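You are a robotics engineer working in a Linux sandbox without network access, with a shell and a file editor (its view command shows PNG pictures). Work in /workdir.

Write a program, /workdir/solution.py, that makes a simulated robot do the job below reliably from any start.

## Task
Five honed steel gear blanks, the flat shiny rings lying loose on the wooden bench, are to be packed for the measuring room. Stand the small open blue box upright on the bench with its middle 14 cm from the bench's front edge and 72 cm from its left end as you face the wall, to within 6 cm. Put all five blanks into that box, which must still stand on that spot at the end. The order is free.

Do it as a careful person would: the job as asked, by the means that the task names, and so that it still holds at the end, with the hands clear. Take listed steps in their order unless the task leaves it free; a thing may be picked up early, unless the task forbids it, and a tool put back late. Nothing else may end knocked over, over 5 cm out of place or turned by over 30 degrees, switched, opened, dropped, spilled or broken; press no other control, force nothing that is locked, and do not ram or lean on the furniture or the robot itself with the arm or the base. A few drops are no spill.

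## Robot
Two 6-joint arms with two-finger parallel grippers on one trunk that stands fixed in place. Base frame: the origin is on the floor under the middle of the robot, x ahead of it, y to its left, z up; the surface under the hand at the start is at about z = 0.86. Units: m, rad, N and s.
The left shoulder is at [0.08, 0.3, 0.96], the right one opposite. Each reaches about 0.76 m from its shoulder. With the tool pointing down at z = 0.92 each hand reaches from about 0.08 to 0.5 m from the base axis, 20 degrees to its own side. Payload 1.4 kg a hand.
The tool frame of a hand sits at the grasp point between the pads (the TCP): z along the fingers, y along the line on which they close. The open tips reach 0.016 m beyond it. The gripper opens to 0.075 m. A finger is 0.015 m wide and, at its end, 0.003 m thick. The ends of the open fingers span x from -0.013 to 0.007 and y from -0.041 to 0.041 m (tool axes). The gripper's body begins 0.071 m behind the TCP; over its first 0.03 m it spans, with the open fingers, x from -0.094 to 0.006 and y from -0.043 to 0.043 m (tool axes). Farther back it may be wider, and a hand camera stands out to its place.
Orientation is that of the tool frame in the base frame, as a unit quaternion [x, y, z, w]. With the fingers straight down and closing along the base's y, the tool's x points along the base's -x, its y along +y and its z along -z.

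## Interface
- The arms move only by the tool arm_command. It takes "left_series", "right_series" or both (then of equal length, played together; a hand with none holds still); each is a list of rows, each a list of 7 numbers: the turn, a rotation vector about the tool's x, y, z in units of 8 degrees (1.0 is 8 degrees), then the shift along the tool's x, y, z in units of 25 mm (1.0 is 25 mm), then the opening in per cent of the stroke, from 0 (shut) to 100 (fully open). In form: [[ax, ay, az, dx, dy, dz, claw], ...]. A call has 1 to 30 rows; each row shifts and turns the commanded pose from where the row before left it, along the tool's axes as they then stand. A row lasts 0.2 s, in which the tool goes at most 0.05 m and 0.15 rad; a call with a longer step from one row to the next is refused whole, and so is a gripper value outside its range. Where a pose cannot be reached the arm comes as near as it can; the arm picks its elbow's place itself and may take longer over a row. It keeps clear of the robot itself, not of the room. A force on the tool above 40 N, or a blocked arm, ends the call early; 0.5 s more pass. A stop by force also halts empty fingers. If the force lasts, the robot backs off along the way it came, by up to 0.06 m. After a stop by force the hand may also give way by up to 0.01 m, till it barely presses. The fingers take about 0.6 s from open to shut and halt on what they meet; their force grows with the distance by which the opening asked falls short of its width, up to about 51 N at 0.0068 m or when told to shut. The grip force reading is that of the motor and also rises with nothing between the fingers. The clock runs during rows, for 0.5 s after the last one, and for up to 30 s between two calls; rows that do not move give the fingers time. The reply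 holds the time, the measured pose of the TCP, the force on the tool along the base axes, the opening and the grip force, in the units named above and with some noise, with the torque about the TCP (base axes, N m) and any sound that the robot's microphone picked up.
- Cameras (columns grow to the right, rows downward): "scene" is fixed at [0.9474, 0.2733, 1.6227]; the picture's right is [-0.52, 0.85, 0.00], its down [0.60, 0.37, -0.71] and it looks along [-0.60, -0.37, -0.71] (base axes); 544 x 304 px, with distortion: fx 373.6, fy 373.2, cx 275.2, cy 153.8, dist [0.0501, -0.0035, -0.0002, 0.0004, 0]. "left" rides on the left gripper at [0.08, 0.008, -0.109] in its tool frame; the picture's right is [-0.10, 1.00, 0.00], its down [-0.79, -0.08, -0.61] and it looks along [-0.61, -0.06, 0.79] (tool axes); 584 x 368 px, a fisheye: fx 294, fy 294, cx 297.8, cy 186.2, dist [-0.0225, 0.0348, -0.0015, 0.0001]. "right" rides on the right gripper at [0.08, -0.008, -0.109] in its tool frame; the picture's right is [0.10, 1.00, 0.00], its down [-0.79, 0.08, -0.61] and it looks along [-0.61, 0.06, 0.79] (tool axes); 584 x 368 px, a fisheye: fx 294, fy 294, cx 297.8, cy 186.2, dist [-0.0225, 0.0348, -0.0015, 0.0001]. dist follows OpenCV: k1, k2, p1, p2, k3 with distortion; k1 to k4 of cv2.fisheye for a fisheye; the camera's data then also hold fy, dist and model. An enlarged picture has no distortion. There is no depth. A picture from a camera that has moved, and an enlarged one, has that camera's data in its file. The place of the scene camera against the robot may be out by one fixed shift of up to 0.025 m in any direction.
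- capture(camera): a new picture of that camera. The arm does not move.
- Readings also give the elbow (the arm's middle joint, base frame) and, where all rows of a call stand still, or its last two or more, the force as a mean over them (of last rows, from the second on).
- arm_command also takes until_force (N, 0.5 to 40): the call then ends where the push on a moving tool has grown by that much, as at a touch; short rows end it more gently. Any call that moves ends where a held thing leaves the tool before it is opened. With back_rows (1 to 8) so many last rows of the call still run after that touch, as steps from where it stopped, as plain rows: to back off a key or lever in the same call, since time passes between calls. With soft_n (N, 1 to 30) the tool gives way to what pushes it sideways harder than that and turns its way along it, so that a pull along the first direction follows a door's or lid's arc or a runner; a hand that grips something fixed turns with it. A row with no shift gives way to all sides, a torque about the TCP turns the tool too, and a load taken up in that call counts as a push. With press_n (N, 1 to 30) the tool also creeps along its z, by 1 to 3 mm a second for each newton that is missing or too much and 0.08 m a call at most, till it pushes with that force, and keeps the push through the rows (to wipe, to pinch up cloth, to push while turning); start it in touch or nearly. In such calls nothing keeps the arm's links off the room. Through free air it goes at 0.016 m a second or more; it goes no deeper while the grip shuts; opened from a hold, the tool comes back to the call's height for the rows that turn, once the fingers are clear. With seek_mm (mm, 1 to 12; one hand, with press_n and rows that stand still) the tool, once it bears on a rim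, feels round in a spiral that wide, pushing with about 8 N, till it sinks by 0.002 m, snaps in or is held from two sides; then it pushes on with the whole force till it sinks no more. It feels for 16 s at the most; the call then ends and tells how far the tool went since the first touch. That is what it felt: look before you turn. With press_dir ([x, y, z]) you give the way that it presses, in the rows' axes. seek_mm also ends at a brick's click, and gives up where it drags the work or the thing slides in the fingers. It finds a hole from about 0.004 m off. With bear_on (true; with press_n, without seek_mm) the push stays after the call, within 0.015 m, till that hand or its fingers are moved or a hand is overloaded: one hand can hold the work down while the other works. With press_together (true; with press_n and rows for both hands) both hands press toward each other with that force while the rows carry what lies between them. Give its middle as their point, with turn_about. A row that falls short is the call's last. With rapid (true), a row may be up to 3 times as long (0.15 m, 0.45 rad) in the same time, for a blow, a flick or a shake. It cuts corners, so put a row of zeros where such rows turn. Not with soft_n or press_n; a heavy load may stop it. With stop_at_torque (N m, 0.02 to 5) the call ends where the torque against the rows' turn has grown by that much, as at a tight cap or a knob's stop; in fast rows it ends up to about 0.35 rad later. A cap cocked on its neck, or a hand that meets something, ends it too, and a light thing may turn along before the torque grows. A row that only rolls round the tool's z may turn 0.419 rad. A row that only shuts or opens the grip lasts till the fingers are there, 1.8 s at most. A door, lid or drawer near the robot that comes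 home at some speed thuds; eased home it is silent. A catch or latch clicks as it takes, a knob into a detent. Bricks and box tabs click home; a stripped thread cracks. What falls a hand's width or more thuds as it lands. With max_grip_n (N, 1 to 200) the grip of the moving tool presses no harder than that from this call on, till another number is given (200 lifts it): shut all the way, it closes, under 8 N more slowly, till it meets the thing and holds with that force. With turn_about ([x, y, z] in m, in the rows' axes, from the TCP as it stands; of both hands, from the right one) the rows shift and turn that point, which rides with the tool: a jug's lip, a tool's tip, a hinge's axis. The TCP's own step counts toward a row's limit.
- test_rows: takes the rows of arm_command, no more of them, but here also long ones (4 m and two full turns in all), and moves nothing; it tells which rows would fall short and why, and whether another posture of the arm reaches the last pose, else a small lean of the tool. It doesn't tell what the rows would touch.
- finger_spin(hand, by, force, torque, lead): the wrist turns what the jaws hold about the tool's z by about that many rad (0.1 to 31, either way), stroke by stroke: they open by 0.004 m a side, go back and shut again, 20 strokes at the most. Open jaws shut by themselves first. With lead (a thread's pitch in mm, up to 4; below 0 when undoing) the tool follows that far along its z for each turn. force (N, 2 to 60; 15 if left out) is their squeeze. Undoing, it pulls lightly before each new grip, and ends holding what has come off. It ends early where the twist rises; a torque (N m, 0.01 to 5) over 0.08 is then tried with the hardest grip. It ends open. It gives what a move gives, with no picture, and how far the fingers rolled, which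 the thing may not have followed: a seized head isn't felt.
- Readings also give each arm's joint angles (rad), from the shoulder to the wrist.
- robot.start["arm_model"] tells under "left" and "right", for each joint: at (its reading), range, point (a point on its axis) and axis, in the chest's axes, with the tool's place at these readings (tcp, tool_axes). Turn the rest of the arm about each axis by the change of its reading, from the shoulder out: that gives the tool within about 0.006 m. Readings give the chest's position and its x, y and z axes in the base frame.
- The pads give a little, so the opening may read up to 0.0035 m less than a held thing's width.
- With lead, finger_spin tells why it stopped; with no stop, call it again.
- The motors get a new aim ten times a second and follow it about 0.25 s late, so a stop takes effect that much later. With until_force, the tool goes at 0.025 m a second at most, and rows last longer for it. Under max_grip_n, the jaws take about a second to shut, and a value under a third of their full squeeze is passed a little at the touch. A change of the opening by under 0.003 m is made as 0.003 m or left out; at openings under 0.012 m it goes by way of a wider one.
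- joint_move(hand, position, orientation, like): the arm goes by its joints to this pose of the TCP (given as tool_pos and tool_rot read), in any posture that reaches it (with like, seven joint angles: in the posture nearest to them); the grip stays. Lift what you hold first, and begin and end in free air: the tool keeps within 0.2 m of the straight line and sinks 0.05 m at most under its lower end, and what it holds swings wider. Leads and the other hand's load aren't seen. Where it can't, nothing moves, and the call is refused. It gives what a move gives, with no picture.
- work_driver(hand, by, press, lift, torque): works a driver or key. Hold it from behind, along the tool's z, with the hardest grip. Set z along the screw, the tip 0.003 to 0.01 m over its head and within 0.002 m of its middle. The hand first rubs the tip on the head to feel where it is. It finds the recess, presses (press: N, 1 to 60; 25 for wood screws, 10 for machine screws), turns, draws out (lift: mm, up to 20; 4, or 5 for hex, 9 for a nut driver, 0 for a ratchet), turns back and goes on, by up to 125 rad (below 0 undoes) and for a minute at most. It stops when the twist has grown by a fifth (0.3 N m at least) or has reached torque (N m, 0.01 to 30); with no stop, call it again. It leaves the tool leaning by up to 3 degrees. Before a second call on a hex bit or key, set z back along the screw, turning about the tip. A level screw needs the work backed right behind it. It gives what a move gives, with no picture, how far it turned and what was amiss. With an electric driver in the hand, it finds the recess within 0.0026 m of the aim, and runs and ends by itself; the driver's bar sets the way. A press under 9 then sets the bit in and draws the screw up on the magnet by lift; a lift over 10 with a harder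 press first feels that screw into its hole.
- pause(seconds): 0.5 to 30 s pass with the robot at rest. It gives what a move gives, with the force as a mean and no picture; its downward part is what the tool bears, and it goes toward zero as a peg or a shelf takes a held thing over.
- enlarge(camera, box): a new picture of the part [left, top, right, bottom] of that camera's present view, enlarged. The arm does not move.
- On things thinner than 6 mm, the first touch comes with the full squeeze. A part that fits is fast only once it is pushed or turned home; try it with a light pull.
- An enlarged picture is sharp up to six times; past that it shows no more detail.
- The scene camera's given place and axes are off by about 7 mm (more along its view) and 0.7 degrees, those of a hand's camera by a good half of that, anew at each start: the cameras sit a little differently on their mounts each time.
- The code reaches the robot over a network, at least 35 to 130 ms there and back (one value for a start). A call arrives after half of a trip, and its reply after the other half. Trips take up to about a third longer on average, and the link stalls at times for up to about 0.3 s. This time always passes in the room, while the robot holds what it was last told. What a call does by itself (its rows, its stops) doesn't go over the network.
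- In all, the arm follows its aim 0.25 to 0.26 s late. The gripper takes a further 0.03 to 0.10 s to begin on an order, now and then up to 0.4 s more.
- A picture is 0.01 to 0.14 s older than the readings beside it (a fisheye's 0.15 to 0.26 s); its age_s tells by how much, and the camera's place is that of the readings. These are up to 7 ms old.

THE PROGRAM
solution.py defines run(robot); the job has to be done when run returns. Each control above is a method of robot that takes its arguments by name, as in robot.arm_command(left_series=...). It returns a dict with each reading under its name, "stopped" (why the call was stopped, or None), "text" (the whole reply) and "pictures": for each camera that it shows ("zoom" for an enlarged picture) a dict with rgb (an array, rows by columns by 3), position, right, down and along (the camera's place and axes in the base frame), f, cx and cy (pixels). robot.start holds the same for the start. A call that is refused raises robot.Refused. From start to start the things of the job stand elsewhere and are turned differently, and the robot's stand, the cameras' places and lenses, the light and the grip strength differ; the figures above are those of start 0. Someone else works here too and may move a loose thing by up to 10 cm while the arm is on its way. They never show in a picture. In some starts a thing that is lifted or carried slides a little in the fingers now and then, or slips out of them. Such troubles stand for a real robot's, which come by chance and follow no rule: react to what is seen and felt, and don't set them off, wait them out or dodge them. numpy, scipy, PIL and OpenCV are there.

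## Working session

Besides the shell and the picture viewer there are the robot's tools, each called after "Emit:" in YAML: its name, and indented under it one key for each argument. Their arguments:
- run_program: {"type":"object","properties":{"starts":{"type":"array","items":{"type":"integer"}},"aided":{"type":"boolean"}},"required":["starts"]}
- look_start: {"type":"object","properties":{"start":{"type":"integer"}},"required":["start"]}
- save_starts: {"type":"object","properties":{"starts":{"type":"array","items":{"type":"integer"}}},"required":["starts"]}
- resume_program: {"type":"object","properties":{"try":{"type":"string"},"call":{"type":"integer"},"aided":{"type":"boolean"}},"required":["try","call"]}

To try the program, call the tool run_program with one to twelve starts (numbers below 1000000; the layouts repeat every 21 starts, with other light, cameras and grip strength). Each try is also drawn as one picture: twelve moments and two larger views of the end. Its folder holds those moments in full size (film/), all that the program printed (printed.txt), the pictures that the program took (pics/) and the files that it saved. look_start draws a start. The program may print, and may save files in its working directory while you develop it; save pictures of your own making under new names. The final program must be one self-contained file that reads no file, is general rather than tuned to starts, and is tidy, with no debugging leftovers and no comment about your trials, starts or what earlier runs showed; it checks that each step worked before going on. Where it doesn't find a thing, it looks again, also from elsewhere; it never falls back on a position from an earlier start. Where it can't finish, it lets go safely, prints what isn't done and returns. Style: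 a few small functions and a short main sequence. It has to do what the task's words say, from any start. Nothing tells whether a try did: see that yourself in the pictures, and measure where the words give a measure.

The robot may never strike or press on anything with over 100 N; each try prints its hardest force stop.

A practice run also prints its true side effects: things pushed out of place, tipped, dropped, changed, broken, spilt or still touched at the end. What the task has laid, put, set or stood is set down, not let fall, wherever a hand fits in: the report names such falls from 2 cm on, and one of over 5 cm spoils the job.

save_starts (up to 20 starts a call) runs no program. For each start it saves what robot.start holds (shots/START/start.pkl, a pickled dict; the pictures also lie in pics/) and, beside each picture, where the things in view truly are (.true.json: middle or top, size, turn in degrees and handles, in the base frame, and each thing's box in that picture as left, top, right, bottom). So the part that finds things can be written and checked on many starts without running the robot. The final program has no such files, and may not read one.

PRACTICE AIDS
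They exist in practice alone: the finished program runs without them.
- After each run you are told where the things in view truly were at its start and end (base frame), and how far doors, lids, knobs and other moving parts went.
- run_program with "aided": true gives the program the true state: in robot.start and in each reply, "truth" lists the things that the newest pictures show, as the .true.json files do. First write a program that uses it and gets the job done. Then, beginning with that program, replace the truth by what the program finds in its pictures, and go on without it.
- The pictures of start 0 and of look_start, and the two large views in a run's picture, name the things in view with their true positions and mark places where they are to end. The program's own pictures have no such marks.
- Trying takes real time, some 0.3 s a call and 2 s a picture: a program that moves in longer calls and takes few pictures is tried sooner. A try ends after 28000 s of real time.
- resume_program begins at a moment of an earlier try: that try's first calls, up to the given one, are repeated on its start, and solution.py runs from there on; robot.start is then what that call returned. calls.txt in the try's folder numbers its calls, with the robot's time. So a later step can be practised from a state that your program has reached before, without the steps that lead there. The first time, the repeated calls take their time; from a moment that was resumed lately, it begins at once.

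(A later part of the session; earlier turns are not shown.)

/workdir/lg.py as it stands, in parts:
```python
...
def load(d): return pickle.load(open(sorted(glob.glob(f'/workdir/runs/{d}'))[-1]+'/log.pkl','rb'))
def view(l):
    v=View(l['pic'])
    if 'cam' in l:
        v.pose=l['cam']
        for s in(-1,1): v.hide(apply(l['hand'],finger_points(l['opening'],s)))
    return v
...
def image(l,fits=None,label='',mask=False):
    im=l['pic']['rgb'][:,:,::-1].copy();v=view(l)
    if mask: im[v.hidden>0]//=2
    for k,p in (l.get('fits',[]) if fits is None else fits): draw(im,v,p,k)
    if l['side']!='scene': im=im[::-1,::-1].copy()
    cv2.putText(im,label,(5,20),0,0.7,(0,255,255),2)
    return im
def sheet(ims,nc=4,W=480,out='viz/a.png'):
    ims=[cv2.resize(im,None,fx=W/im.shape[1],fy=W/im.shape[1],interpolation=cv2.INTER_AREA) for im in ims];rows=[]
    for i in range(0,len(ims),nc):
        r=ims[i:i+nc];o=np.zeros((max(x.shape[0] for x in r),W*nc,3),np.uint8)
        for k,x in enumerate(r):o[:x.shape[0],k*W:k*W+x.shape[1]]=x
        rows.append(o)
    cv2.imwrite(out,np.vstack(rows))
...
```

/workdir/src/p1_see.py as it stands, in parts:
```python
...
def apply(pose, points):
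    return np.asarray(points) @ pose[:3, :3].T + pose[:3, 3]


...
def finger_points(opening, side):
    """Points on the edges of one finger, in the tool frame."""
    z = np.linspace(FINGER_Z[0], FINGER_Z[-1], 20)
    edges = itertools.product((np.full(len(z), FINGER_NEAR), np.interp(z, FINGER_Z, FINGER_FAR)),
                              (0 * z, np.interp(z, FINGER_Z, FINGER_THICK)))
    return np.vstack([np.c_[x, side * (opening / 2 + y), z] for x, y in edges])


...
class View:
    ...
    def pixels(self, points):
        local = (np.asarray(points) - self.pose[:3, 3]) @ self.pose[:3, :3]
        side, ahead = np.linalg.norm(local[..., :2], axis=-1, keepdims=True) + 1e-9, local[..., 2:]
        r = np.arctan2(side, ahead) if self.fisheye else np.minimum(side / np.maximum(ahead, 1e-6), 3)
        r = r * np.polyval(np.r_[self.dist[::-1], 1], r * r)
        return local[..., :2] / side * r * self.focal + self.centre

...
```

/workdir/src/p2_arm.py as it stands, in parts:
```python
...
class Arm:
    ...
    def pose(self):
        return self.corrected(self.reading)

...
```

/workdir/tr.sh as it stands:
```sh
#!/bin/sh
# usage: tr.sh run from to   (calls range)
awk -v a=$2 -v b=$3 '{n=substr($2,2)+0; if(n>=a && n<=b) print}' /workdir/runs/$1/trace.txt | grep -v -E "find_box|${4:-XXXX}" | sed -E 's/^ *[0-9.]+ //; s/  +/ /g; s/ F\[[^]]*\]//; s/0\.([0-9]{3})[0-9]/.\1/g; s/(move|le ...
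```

```bash
cd /workdir && grep -h CAL runs/01[234]*/trace.txt | awk '{$1=$2=$3=$4="";print}' | sed -E 's/ +/ /g; s/0\.0*([0-9]+)/\1/g; s/left|right//' | tr '\n' ' '; echo; grep CAL runs/014_start27/trace.txt; ./tr.sh 014_start27 238 268 "look|survey|move"; python - <<'EOF'
from lg import *
A=load('014_start27')
H=[i for i,l in enumerate(A) if l['tag']=='sight_held']
ims=[]
cam=inv(A[H[-1]]['hand'])@A[H[-1]]['cam']
for i in (0,1):
    l=A[i];im=l['pic']['rgb'][:,:,::-1].copy();v=view(l)
    v.pose[:3,3]=apply(l['hand'],cam[:3,3])
    for s in(1,-1):
        for p in v.pixels(apply(l['hand'],finger_points(0.075,s))): cv2.circle(im,tuple(p.astype(int)),2,(0,255,0),-1)
    ims.append(im[::-1,::-1].copy())
sheet(ims+[image(A[i],label=f'L{i}') for i in H[-2:]],4,480)
EOF
```

```text
  [-8 -19 -33]   [-49 12 17]   [-55 -16 65]   [-59 26 35]   [ 3 -11 2]   [ 4 -1 -57]   [-14 -3 16]   [ 61 -37 -57]   [44 15 43]   [-3 48 24]   [ 47 -21 -41]   [3 56 2 ]   [-73 5 17]   [12 53 23]   [ 3 -18 -34]   [ 35 -1 13]   [ 1 -27 1]   [0. 3 2]   [ 3 3 -44]   [-18 11 18]   [-15 -29 1]   [ 28 32 -2 ]   [-12 2 -29]   [ 18 3 -28]   [-46 -44 -31]   [-17 27 77]   [-15 26 4 ]   [ 11 7 -59]   [48 39 11]   [-41 38 29]   [ 3 8 -58]   [-3 2 49]   [ 18 -47 34]   [23 49 11]   [-15 4 19]   [ 4 -16 22]   [ 1 -32 -5]   [ 23 -6 -4]   [ 19 -4 2 ]   [ 7 8 -16]   [ 56 -43 -54]   [ 4 6 -49]   [ 7 -1 1]   [ 68 11 -53]   [ 18 21 -21]   [-14 -31 31]   [-11 4 -6 ]   [-27 29 7 ] 
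  16.4 #10  calibrate CAL left [ 0.0056 -0.0043 -0.0054]
  26.0 #17  calibrate CAL right [ 0.004   0.0006 -0.0049]
#241 grip w.026 f49.9
#245 sight_held in hand [ .012 -.032 .005] world [.445 .211 .901 y-0.3 n3.1,-3.0]
#245 pick_blank None
#245 BEGIN stack_blank (left, [.439 -.052 .860 y-0.2 n0.0,0.0], 3)
#251 level_by [.428 -.059 .862 y1.3 n-1.0,0.8] lean [0.6 1.2] rise -.002
#255 sight_held in hand [ .013 -.032 .004] world [.426 -.072 .966 y6.3 n0.6,-1.9]
#257 level_by [.425 -.058 .860 y0.8 n0.9,0.1] lean [1.3 0.6] rise -.002
#265 lower -.001
#266 relax <.440 -.038 .920 y0.4 t34.1 r-1.2>
#267 grip w.034 f0.1
#268 stack_blank None
```

View /workdir/viz/a.png

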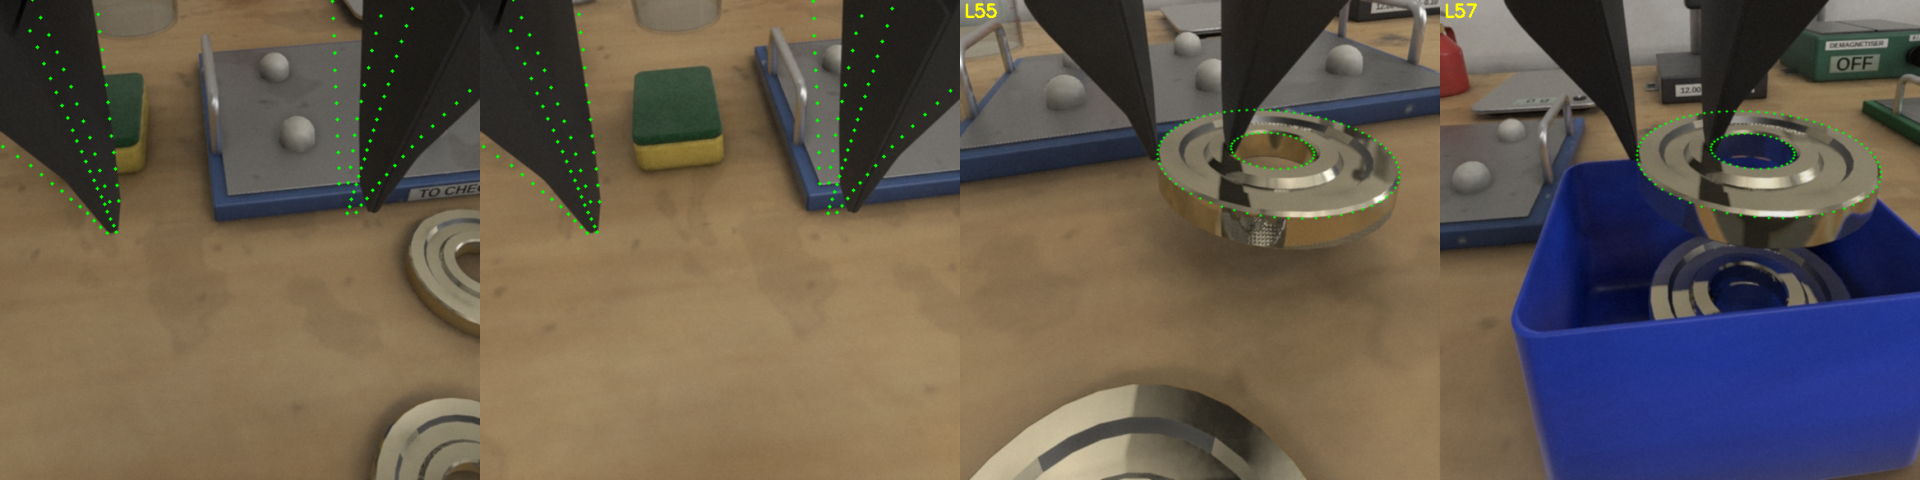

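```bash
cd /workdir; wc -l src/*; cat src/p1_see.py
```

```text
  335 src/p1_see.py
  196 src/p2_arm.py
  433 src/p3_job.py
  135 src/p9_dev.py
 1099 total
"""Stand the blue box on its spot on the bench and stack the five gear blanks in it.

The arms' readings are a few degrees off, so every grasp and every set-down is aimed with the
hand's own camera: the outline of a blank or of the box gives its place relative to the fingers
and, since both stand level on the bench, also the hand's true lean and height.
"""
import itertools

import cv2
import numpy as np
from numpy.linalg import inv
from scipy import ndimage
from scipy.optimize import least_squares
from scipy.spatial.transform import Rotation

# The job (m).
BLANKS = 5
FROM_FRONT, FROM_LEFT = 0.14, 0.72
BENCH, BENCH_THICK = 0.86, 0.04

# The things (m). A blank's frame lies in its top face, the box's in its underside.
RADIUS, BORE, THICK = 0.042, 0.015, 0.012
BOX_HALF, BOX_HEIGHT, BOX_CORNER, BOX_WALL = np.array([0.05, 0.065]), 0.08, 0.01, 0.003
RIM = BENCH + BOX_HEIGHT

# The gripper (m, tool frame). A finger is a wedge: far edge x and thickness at each z.
STROKE, BLANK_OPENING, BOX_OPENING = 0.075, 0.046, 0.03
FINGER_NEAR = 0.006
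FINGER_Z = np.array([-0.06, -0.05, -0.046, -0.033, -0.02, 0.0, 0.016])
FINGER_FAR = np.array([-0.096, -0.096, -0.075, -0.052, -0.04, -0.021, -0.006])
FINGER_THICK = np.array([0.031, 0.028, 0.026, 0.02, 0.014, 0.007, 0.003])
CAMERA = np.array([0.087, 0.0, -0.118])

# The arm: its six joints among the readings, and how far friction lets each trail its aim (rad), which
# grows with the lever of the arm's weight (m). The elbow stays bent: near straight it is not to be steered.
JOINTS = [0, 1, 3, 4, 5, 6]
PLAY = np.array([0.0037, 0, 0, 0.005, 0.0045, 0.0045])
PLAY_PER_LEVER = np.array([0, 0.027, 0.017, 0, 0, 0])
LEAST_ELBOW = 0.65

# Heights of the hand (m): for travel, and to enter the box from. How many steps the job may take.
CLEAR, ENTRY = RIM + 0.045, RIM + 0.037
STEPS = 25

# Poses of the left hand (x, y, z, yaw, tilt), mirrored for the right, whose views cover the bench. The first is its rest.
OUTLOOKS = [(0.3, 0.33, 1.08, -0.15, 0.59), (0.25, 0.36, 1.02, 0, 0.38),
            (0.28, 0.17, 1.02, -0.4, 0.38), (0.47, 0.27, 1.05, 0, 0.52)]

# Parts of a hand's picture that are enlarged, as fractions of its width and height.
TIPS, CLOSE = (0.29, 0.19, 0.74, 0.62), (0.26, 0.0, 0.75, 0.62)


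class Failed(Exception):
    """A step did not work."""


# ---------------------------------------------------------------- geometry

def frame(position=(0, 0, 0), turn=(0, 0, 0)):
    pose = np.eye(4)
    pose[:3, :3] = cv2.Rodrigues(np.array(turn, float))[0]
    pose[:3, 3] = position
    return pose


def apply(pose, points):
    return np.asarray(points) @ pose[:3, :3].T + pose[:3, 3]


def shifted(pose, x=0.0, y=0.0, z=0.0):
    return frame((x, y, z)) @ pose


def changed(pose, shift, turn):
    """The pose shifted, and turned about its own origin."""
    return frame(pose[:3, 3] + shift, turn) @ frame(-pose[:3, 3]) @ pose


def turn_of(pose):
    return Rotation.from_matrix(pose[:3, :3]).as_rotvec()


def yaw_of(pose):
    return np.arctan2(-pose[0, 1], pose[1, 1])


def angle_between(a, b):
    return np.arccos(np.clip((np.sum(a[:3, :3] * b[:3, :3]) - 1) / 2, -1, 1))


def distance(a, b):
    """Between two poses, in plan."""
    return np.linalg.norm(a[:2, 3] - b[:2, 3])


def gap_between(a, b):
    return np.linalg.norm(a[:3, 3] - b[:3, 3])


def between(a, b, shares):
    return [changed(a, share * (b - a)[:3, 3], share * turn_of(b @ inv(a))) for share in shares]


def rows_between(a, b, shift, turn):
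    return int(max(gap_between(a, b) / shift, angle_between(a, b) / turn)) + 1


def at_height(pose, z):
    return shifted(pose, z=z - pose[2, 3])


def tool(position, yaw, tilt):
    """Tool pose with the fingers leaning forward by tilt and closing level, across the yaw."""
    return frame(position, (0, 0, yaw)) @ frame(turn=(0, np.pi - tilt, 0))


def finger_points(opening, side):
    """Points on the edges of one finger, in the tool frame."""
    z = np.linspace(FINGER_Z[0], FINGER_Z[-1], 20)
    edges = itertools.product((np.full(len(z), FINGER_NEAR), np.interp(z, FINGER_Z, FINGER_FAR)),
                              (0 * z, np.interp(z, FINGER_Z, FINGER_THICK)))
    return np.vstack([np.c_[x, side * (opening / 2 + y), z] for x, y in edges])


# ---------------------------------------------------------------- seeing

class View:
    """A picture and its camera; hidden marks the pixels that the hand covers."""

    def __init__(self, picture):
        axes = np.array([picture['right'], picture['down'], picture['along']]).T
        self.pose = frame(picture['position'], Rotation.from_matrix(axes).as_rotvec())
        self.focal = np.array([picture['f'], picture.get('fy', picture['f'])])
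        self.centre = np.array([picture['cx'], picture['cy']])
        self.fisheye = picture.get('model') == 'fisheye'
        self.dist = np.array(picture.get('dist', (0, 0)))[:4 if self.fisheye else 2]
        self.logs = np.log(cv2.GaussianBlur(picture['rgb'].astype(np.float32), (0, 0), 0.7) + 8)
        self.warmth = self.logs @ np.float32([1, -0.6, -0.4])
        self.blueness = self.logs @ np.float32([-0.5, -0.5, 1])
        self.hidden = np.zeros(self.warmth.shape, np.uint8)

    def pixels(self, points):
        local = (np.asarray(points) - self.pose[:3, 3]) @ self.pose[:3, :3]
        side, ahead = np.linalg.norm(local[..., :2], axis=-1, keepdims=True) + 1e-9, local[..., 2:]
        r = np.arctan2(side, ahead) if self.fisheye else np.minimum(side / np.maximum(ahead, 1e-6), 3)
        r = r * np.polyval(np.r_[self.dist[::-1], 1], r * r)
        return local[..., :2] / side * r * self.focal + self.centre

    def hide(self, points):
        hull = cv2.convexHull(self.pixels(points).astype(np.int32))
        cv2.fillConvexPoly(self.hidden, hull, 1)
        cv2.polylines(self.hidden, [hull], True, 1, 7)

    def sample(self, image, pixels):
        """The image at these pixels; NaN where hidden or outside."""
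        pixels = pixels.astype(np.float32)
        return cv2.remap(np.where(self.hidden, np.float32('nan'), image), pixels[..., 0], pixels[..., 1],
                         cv2.INTER_LINEAR, borderValue=np.nan)

    def from_above(self, image, xs, ys, z):
        grid = np.stack(np.meshgrid(xs, ys, [z], indexing='ij'), -1)[:, :, 0]
        return self.sample(image, self.pixels(grid))


def edge_targets(view, image, points, tangents, outward, span):
    """Across each outline point, the place where the image rises most steeply going outward."""
    here = view.pixels(points)
    normal = (view.pixels(points + 1e-4 * tangents) - here)[:, ::-1] * (1, -1)
    normal *= np.sign(np.sum((view.pixels(points + 1e-4 * outward) - here) * normal, 1))[:, None]
    normal /= np.linalg.norm(normal, axis=1, keepdims=True) + 1e-12
    steps = np.arange(-span - 3, span + 3.1, 0.5)
    profile = view.sample(image, here[:, None] + steps[:, None] * normal[:, None])
    slope = np.nan_to_num(5 * ndimage.gaussian_filter1d(profile, 2, order=1, truncate=3))
    slope *= np.maximum(1 - 0.4 * (steps / span) ** 2, 0) * (abs(steps) <= span)
    strength = slope.max(1)
    peak = np.maximum(slope - 0.7 * strength[:, None], 0) * (abs(steps - steps[slope.argmax(1), None]) < 2.1)
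    offset = peak @ steps / (peak.sum(1) + 1e-9)
    return here + offset[:, None] * normal, normal, strength, np.isfinite(profile[:, len(steps) // 2])


def fit_outline(view, image, outline, pose, freedom, contrast, slack):
    """Shift and turn pose until its outline lies on the picture's edges.

    Returns the pose and the share of the visible outline that the picture confirms."""
    def placed(change):
        return changed(pose, change[:3], change[3:])

    change, span = np.zeros(6), slack * view.focal[0] / gap_between(pose, view.pose)
    for span in np.maximum(span * 0.7 ** np.arange(9), 3):
        now = placed(change)
        points, tangents, outward = outline(apply(inv(now), view.pose[:3, 3]))
        target, normal, strength, visible = edge_targets(
            view, image, apply(now, points), tangents @ now[:3, :3].T, outward @ now[:3, :3].T, span)
        trust = np.clip(strength / contrast - 0.5, 0, 1)

        def miss(change):
            return np.sum((view.pixels(apply(placed(change), points)) - target) * normal, 1)

        for scale in (span / 2, span / 3, span / 4):
            error = miss(change)
            slopes = np.stack([(miss(change + d) - error) * 1e3 for d in np.diag(freedom) * 1e-3], 1)
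            weight = trust / (1 + (error / scale) ** 2) ** 2 / 4
            change = change - freedom * np.linalg.solve(
                slopes.T @ (slopes * weight[:, None]) + np.eye(6), slopes.T @ (weight * error) + change / freedom)
    return placed(change), np.sum(trust * (abs(miss(change)) < 1.5)) / max(visible.sum(), 0.45 * len(points))


def blank_outline(camera=None):
    angle = np.linspace(0, 2 * np.pi, 72, endpoint=False)
    out = np.c_[np.cos(angle), np.sin(angle), 0 * angle]
    along = np.cross((0, 0, 1), out)
    return np.r_[out * RADIUS, out[::2] * BORE], np.r_[along, along[::2]], np.r_[out, -out[::2]]


def blank_points(blank):
    top = blank_outline()[0]
    return apply(blank, np.r_[top, top - (0, 0, THICK)])


def box_outline(camera):
    """The box's silhouette as seen from this camera position (in the box's frame)."""
    angle = np.linspace(0, 2 * np.pi, 64, endpoint=False) + np.pi / 64
    round_out = np.c_[np.cos(angle), np.sin(angle)]
    corners = np.sign(round_out) * (BOX_HALF - BOX_CORNER) + BOX_CORNER * round_out
    flat_out = np.repeat([[1, 0], [0, 1], [-1, 0], [0, -1]], 20, 0)
    along = np.tile(np.linspace(-1, 1, 20), 4)[:, None] * flat_out[:, ::-1] * (BOX_HALF - BOX_CORNER)
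    plan, out = np.r_[flat_out * BOX_HALF + along, corners[::4]], np.r_[flat_out, round_out[::4]]
    out = np.c_[out, np.zeros(len(out))]
    near = np.sum((camera[:2] - plan) * out[:, :2], 1) > 0
    points, tangents, outward = [], [], []
    for edge, z, up in ((near, BOX_WALL, -1), (near != (camera[2] > BOX_HEIGHT), BOX_HEIGHT, 1)):
        points.append(np.c_[plan[edge], np.full(edge.sum(), z)])
        tangents.append(np.cross((0, 0, 1), out[edge]))
        outward.append(0.01 * out[edge] + (0, 0, up))
    bearing = np.angle((corners - camera[:2]) @ (1, 1j) / (-camera[:2] @ (1, 1j)))
    for i in (bearing.argmin(), bearing.argmax()):
        points.append(np.c_[np.tile(corners[i], (14, 1)), np.linspace(0.008, BOX_HEIGHT - 0.003, 14)])
        tangents.append(np.tile((0, 0, 1), (14, 1)))
        outward.append(np.tile((*round_out[i], 0), (14, 1)))
    return np.vstack(points), np.vstack(tangents), np.vstack(outward)


def best_of(fits, least):
    pose, score = max(fits, key=lambda fit: fit[1], default=(None, 0))
    return pose if score > least else None


def fit_blank(view, guesses):
    """The blank near one of these poses, or None. Its face differs in tint from whatever lies around it."""
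    fits, freedom = [], np.array([0.02, 0.02, 0.015, 0.08, 0.08, 1e-4])
    for guess in guesses:
        face = view.sample(view.warmth, view.pixels(apply(guess, blank_outline()[0][None, :72] * 0.68)))
        if np.isfinite(face).sum() >= 10:
            image = np.minimum(abs(view.warmth - np.nanmedian(face)), 0.3)
            fits += [fit_outline(view, image, blank_outline, guess, freedom, 0.035, slack) for slack in (0.004, 0.012)]
    return best_of(fits, 0.55)


def fit_box(view, guesses, slacks, lean, turn):
    """The box near one of these poses, or None; they are unsure by about this lean and this turn."""
    image, freedom = -np.minimum(view.blueness, 1.0), np.array([0.03, 0.03, lean / 5, lean, lean, turn])
    return best_of([fit_outline(view, image, box_outline, guess, freedom, 0.1, slack)
                    for guess in guesses for slack in slacks], 0.7)


def find_blanks(view, front):
    """Rough places of the blanks on the bench: a cool annulus round a warm hole, on warm wood."""
    step = 0.003
    xs, ys = np.arange(front - 0.06, 0.86, step), np.arange(-0.72, 0.72, step)
    image = view.from_above(view.warmth, xs, ys, BENCH + THICK)
    seen = np.isfinite(image).astype(np.float32)
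    offsets = np.add.outer(np.arange(-19, 20), 1j * np.arange(-19, 20)) * step

    def mean(inner, outer, sector=None):
        zone = (abs(offsets) >= inner) & (abs(offsets) < outer)
        if sector is not None:
            zone &= np.floor(np.angle(offsets) / (np.pi / 4)) % 8 == sector
        zone = np.float32(zone / zone.sum())
        cover = cv2.filter2D(seen, -1, zone)
        return np.where(cover > 0.5, cv2.filter2D(np.nan_to_num(image), -1, zone) / np.maximum(cover, 0.5), np.nan)

    face = np.array([mean(0.02, 0.037, s) for s in range(8)])
    around = np.array([mean(0.046, 0.055, s) for s in range(8)])
    hole = np.sort(np.nan_to_num(mean(0, 0.011) - face), 0)[2]
    edge = np.sort(np.nan_to_num(around - face), 0)[3]
    score = cv2.GaussianBlur(np.float32(np.minimum(hole, edge) + 0.3 * np.minimum(hole, 0.1)), (0, 0), 0.7)
    score[xs < front - 0.015] = 0
    peaks = np.argwhere((score == ndimage.maximum_filter(score, 25)) & (score > 0.055))
    return [np.array([xs[i], ys[j]]) for i, j in sorted(peaks, key=lambda p: -score[tuple(p)])]


def find_box(view, lean):
    """The upright box in this picture, or None: the deep blue patch whose outline fits."""
    xs, ys = np.arange(0.25, 0.95, 0.004), np.arange(-0.65, 0.65, 0.004)
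    blue = np.nan_to_num(view.from_above(view.blueness, xs, ys, BENCH + BOX_HEIGHT / 2)) > 0.7
    labels, guesses = ndimage.label(ndimage.binary_opening(blue, iterations=6))[0], []
    for label in np.argsort(-np.bincount(labels.ravel())[1:])[:2] + 1:
        cells = np.argwhere(labels == label)
        spots = np.c_[xs[cells[:, 0]], ys[cells[:, 1]], np.full(len(cells), BENCH + BOX_HEIGHT / 2)]
        x, y, _ = np.average(spots, 0, np.linalg.norm(spots - view.pose[:3, 3], axis=1) ** -3)
        guesses += [frame((x, y, BENCH), (0, 0, yaw)) for yaw in np.arange(6) * np.pi / 6]
    return fit_box(view, guesses, [0.03], lean, 0.4)


def find_corner(view):
    """x of the bench's front edge and y of its left end, from a camera that is short of both;
    None for an end that the picture does not show."""
    x, y, _ = view.pose[:3, 3]
    xs, ys = np.arange(x + 0.01, x + 0.45, 0.002), np.arange(y - 0.2, y + 0.45, 0.002)
    top, underside = (view.from_above(view.warmth, xs, ys, z) for z in (BENCH, BENCH - BENCH_THICK))
    least = np.nanpercentile(top[:, ys < y], 75) - 0.17

    def wood(image):
        labels, _ = ndimage.label(ndimage.binary_opening(np.nan_to_num(image) > least, iterations=2))
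        return labels == np.bincount(labels.ravel(), minlength=2)[1:].argmax() + 1

    front = np.median(xs[wood(underside).argmax(0)][abs(ys - y) < 0.04])
    rows = np.flatnonzero((xs > front + 0.01) & (xs < front + 0.09))
    ends = len(ys) - 1 - wood(top)[rows, ::-1].argmax(1)
    shown = np.isfinite(top[rows, np.minimum(ends + 5, len(ys) - 1)]) & (ends < len(ys) - 5)
    return front, np.median(ys[ends[shown]]) if shown.sum() > 10 else None


def find_tips(views, hand):
    """Pixels of the two fingertips, which stay dark while the bench behind them changes."""
    light = np.max([view.logs.mean(2) for view in views], 0)
    labels, _ = ndimage.label(ndimage.binary_opening(light < np.percentile(light, 70) - 0.6))
    tips = []
    for side in (1, -1):
        u, v = views[-1].pixels(apply(hand, (FINGER_NEAR, side * (STROKE / 2 + 0.005), -0.015))).astype(int)
        finger = np.bincount(labels[v - 25:v + 25, u - 25:u + 25].ravel(), minlength=2)[1:].argmax() + 1
        rows, columns = np.nonzero(labels == finger)
        end = rows < rows.min(initial=len(light)) + 6
        tips.append((columns[end].mean(), rows[end].mean() - 3.5) if end.any() else (0, 0))
    return np.array(tips)
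```

```bash
cd /workdir; cat src/p2_arm.py
```

```text
# ---------------------------------------------------------------- an arm

class Arm:
    """One arm. Its pose is the reading, corrected by what its camera has shown."""

    def __init__(self, robot, side):
        self.robot, self.side, self.sign = robot, side, 1 if side == 'left' else -1
        model, chest = robot.start['arm_model'][side], np.array(robot.start['chest position'])
        self.home, self.axes, self.pivots, limits = (
            np.array(model[key], float)[JOINTS] for key in ('at', 'axis', 'point', 'range'))
        self.pivots += chest
        self.at_home = frame(model['tcp'] + chest, Rotation.from_matrix(np.transpose(model['tool_axes'])).as_rotvec())
        self.low, self.high = (limits + (0.125, -0.125)).T
        self.low[2] = LEAST_ELBOW
        self.lean, self.rise, self.claw = np.zeros(3), 0.0, 100
        self.taken_at = self.held = None
        self.read(robot.start)
        self.command, self.way = self.reading, np.zeros(6)
        self.camera = apply(inv(self.reading), robot.start['pictures'][side]['position'])
        self.size = robot.start['pictures'][side]['rgb'].shape[1::-1]

    def read(self, reply):
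        self.reading = frame(reply[self.side + '_tool_pos'],
                             Rotation.from_quat(reply[self.side + '_tool_rot']).as_rotvec())
        self.joints = self.solve(self.reading, np.array(reply[self.side + '_joint angles'])[JOINTS], 0.5)
        self.opening = reply[self.side + '_grip_width']

    @property
    def pose(self):
        return self.corrected(self.reading)

    def corrected(self, pose, sense=1):
        """The true pose for a read one (or, with sense -1, the reverse). The lean swings with the arm."""
        lean = apply(frame(turn=(0, 0, self.bearing(pose[:, 3]))), self.lean)
        return changed(pose, (0, 0, sense * self.rise), sense * lean)

    def level_by(self, thing, height):
        """Correct the hand's lean and height by a thing that stands level at this height; returns its pose."""
        if abs(self.rise + height - thing[2, 3]) > 0.035:
            raise Failed('a thing is not resting on the bench')
        in_hand = inv(self.pose) @ thing
        self.lean += apply(frame(turn=(0, 0, -self.bearing(self.reading[:, 3]))), np.cross(thing[:3, 2], (0, 0, 1)))
        thing = self.pose @ in_hand
        self.rise += height - thing[2, 3]
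        return frame((*thing[:2, 3], height), (0, 0, yaw_of(thing)))

    def bearing(self, place):
        return np.arctan2(place[1] - self.pivots[0, 1], place[0] - self.pivots[0, 0])

    def span(self, place):
        return np.linalg.norm(place[:2] - self.pivots[0, :2])

    def forward(self, joints):
        """The tool's pose at these joint angles, and its Jacobian."""
        pose, pivots, axes = np.eye(4), [], []
        for pivot, axis, angle in zip(self.pivots, self.axes, joints - self.home):
            pivots.append(apply(pose, pivot))
            axes.append(pose[:3, :3] @ axis)
            turn = frame(turn=axis * angle)
            turn[:3, 3] = pivot - turn[:3, :3] @ pivot
            pose = pose @ turn
        pose = pose @ self.at_home
        return pose, np.c_[np.cross(axes, pose[:3, 3] - pivots), axes].T

    def solve(self, pose, joints, spare=0.0):
        """Joint angles for a read pose. Where it is out of reach, the hand leans rather than fall short."""
        low, high, weight = self.low - spare, self.high + spare, np.repeat((1, 0.03), 3)
        for _ in range(40):
            now, slopes = self.forward(joints)
            error = np.r_[pose[:3, 3] - now[:3, 3], cv2.Rodrigues(pose[:3, :3] @ now[:3, :3].T)[0][:, 0]] * weight
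            slopes = slopes * weight[:, None]
            for _ in range(3):
                step = np.linalg.solve(slopes.T @ slopes + 1e-5 * np.eye(6), slopes.T @ error)
                slopes = slopes * np.where(step < 0, joints > low, joints < high)
            joints = np.clip(joints + step / max(1, abs(step).max() / 0.3), low, high)
            if abs(step).max() < 2e-4:
                break
        return joints

    def nearest(self, pose):
        """The pose that the hand would take when sent to this one."""
        return self.corrected(self.forward(self.solve(self.corrected(pose, -1), self.home))[0])

    def ahead_of(self, joints):
        """The pose to ask for, so that friction leaves the arm at these joint angles."""
        play = (PLAY + PLAY_PER_LEVER * abs(self.forward(joints)[1][2])) * (1 if self.held is None else 1.25)
        return self.forward(joints + play * self.way)[0]

    def follow(self, path):
        """Pass through these joint angles, aiming ahead of each by the joints' play and the present sag."""
        sag, poses = inv(self.ahead_of(self.joints)) @ self.command, []
        for last, joints in zip([self.joints] + path, path + path[-1:]):
            self.way = np.clip(self.way + (joints - last) / 0.001, -1, 1)
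            poses.append(self.ahead_of(joints) @ sag)
        self.send(poses)

    def send(self, poses):
        rows = []
        for pose in poses:
            count = rows_between(self.command, pose, 0.045, 0.14)
            for stop in between(self.command, pose, np.arange(1, count + 1) / count):
                step, self.command = inv(self.command) @ stop, stop
                rows.append([*turn_of(step) / np.radians(8), *step[:3, 3] / 0.025, self.claw])
        for first in range(0, len(rows), 30):
            reply = self.robot.arm_command(**{self.side + '_series': np.array(rows[first:first + 30]).tolist()})
            self.read(reply)
            if reply['stopped'] or 'out of reach' in reply['text']:
                self.command, self.way = self.reading, np.zeros(6)
                break
        if 'left the tool' in reply['text']:
            self.taken_at = self.held = None
        if reply['stopped']:
            raise Failed(reply['stopped'])

    def move(self, goal, pace=0.035, within=0.006):
        """Go straight to goal, by at most pace a row, and make up a miss of more than within."""
        goal = self.corrected(self.nearest(goal), -1)
        count = rows_between(self.reading, goal, pace / 1.6, 0.07) + 1
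        path = [self.joints]
        for pose in between(self.reading, goal, (1 - np.cos(np.linspace(0, np.pi, count + 1)[1:])) / 2):
            path.append(self.solve(pose, path[-1]))
        self.follow(path[1:])
        misses = [np.inf]
        while len(misses) < 4 and within < (miss := gap_between(goal, self.reading)) < max(0.7 * misses[-1], 0.008):
            self.follow(path[-1:])
            misses.append(miss)
        if gap_between(goal, self.reading) > within + 0.012:
            raise Failed(f'something holds the {self.side} hand back')

    def lower(self, goal):
        """Go down over goal in short stages until something bears the hand; returns how far above goal that is.

        Well above goal, one short stage may be mere friction, so it takes two."""
        above, stalls = self.pose[2, 3] - goal[2, 3], 0
        while above > -0.03 and stalls < (2 if above > 0.008 else 1):
            self.move(shifted(goal, z=above - 0.014), pace=0.012, within=np.inf)
            before, above = above, self.pose[2, 3] - goal[2, 3]
            stalls = stalls + 1 if before - above < 0.005 else 0
        return above

    def relax(self):
        """Stop pressing on whatever bears the hand."""
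        self.way = np.zeros(6)
        self.send(between(self.command, self.reading, (0.5, 1)))

    def travel(self, goal, pace=0.035):
        """Go to goal by way of a height at which the hand clears all that stands on the bench."""
        if self.pose[2, 3] < CLEAR - 0.01:
            self.move(at_height(self.pose, CLEAR), pace)
        if goal[2, 3] < CLEAR:
            self.move(at_height(goal, CLEAR), pace)
        self.move(goal, pace)

    def go_to(self, outlook):
        x, y, z, yaw, tilt = outlook
        goal = tool((x, y * self.sign, z), yaw * self.sign, tilt)
        if gap_between(self.pose, goal) > 0.02:
            self.travel(goal)

    def park(self):
        self.go_to(OUTLOOKS[0])

    def grip(self, opening):
        self.claw = 100 * min(opening / STROKE, 1)
        self.send([self.command] * 3)

    def look(self, part=None):
        """A view from the hand's camera, whole or of an enlarged part, once the hand has come to rest."""
        self.read(self.robot.pause(seconds=0.5))
        if part:
            box = [int(share * size) for share, size in zip(part, 2 * self.size)]
            view = View(self.robot.enlarge(camera=self.side, box=box)['pictures']['zoom'])
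        else:
            view = View(self.robot.capture(camera=self.side)['pictures'][self.side])
        view.pose = self.pose @ inv(self.reading) @ view.pose
        view.pose[:3, 3] = apply(self.pose, self.camera)
        for side in (1, -1):
            view.hide(apply(self.pose, finger_points(self.opening, side)))
        return view

    def calibrate(self):
        """Find the camera's true seat on the hand from where the open fingertips show."""
        self.claw, views = 100, []
        tips = np.array([(FINGER_NEAR, side * (STROKE / 2 + 0.0016), FINGER_Z[-1]) for side in (1, -1)])
        for x, y in ((0.42, 0.36), (0.42, 0.43), (0.45, 0.4), (0.45, 0.3)):
            self.go_to((x, y, 1.0, 0, np.radians(10)))
            views.append(self.look(TIPS))
            seen = find_tips(views, self.pose)
            fit = least_squares(lambda shift: (views[-1].pixels(apply(self.pose, tips - shift)) - seen).ravel(),
                                np.zeros(3))
            if len(views) > 1 and np.linalg.norm(fit.x) < 0.02 and abs(fit.fun).max() < 6:
                self.camera = self.camera + fit.x
                return
        raise Failed(f'the {self.side} fingertips do not show clearly')
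```

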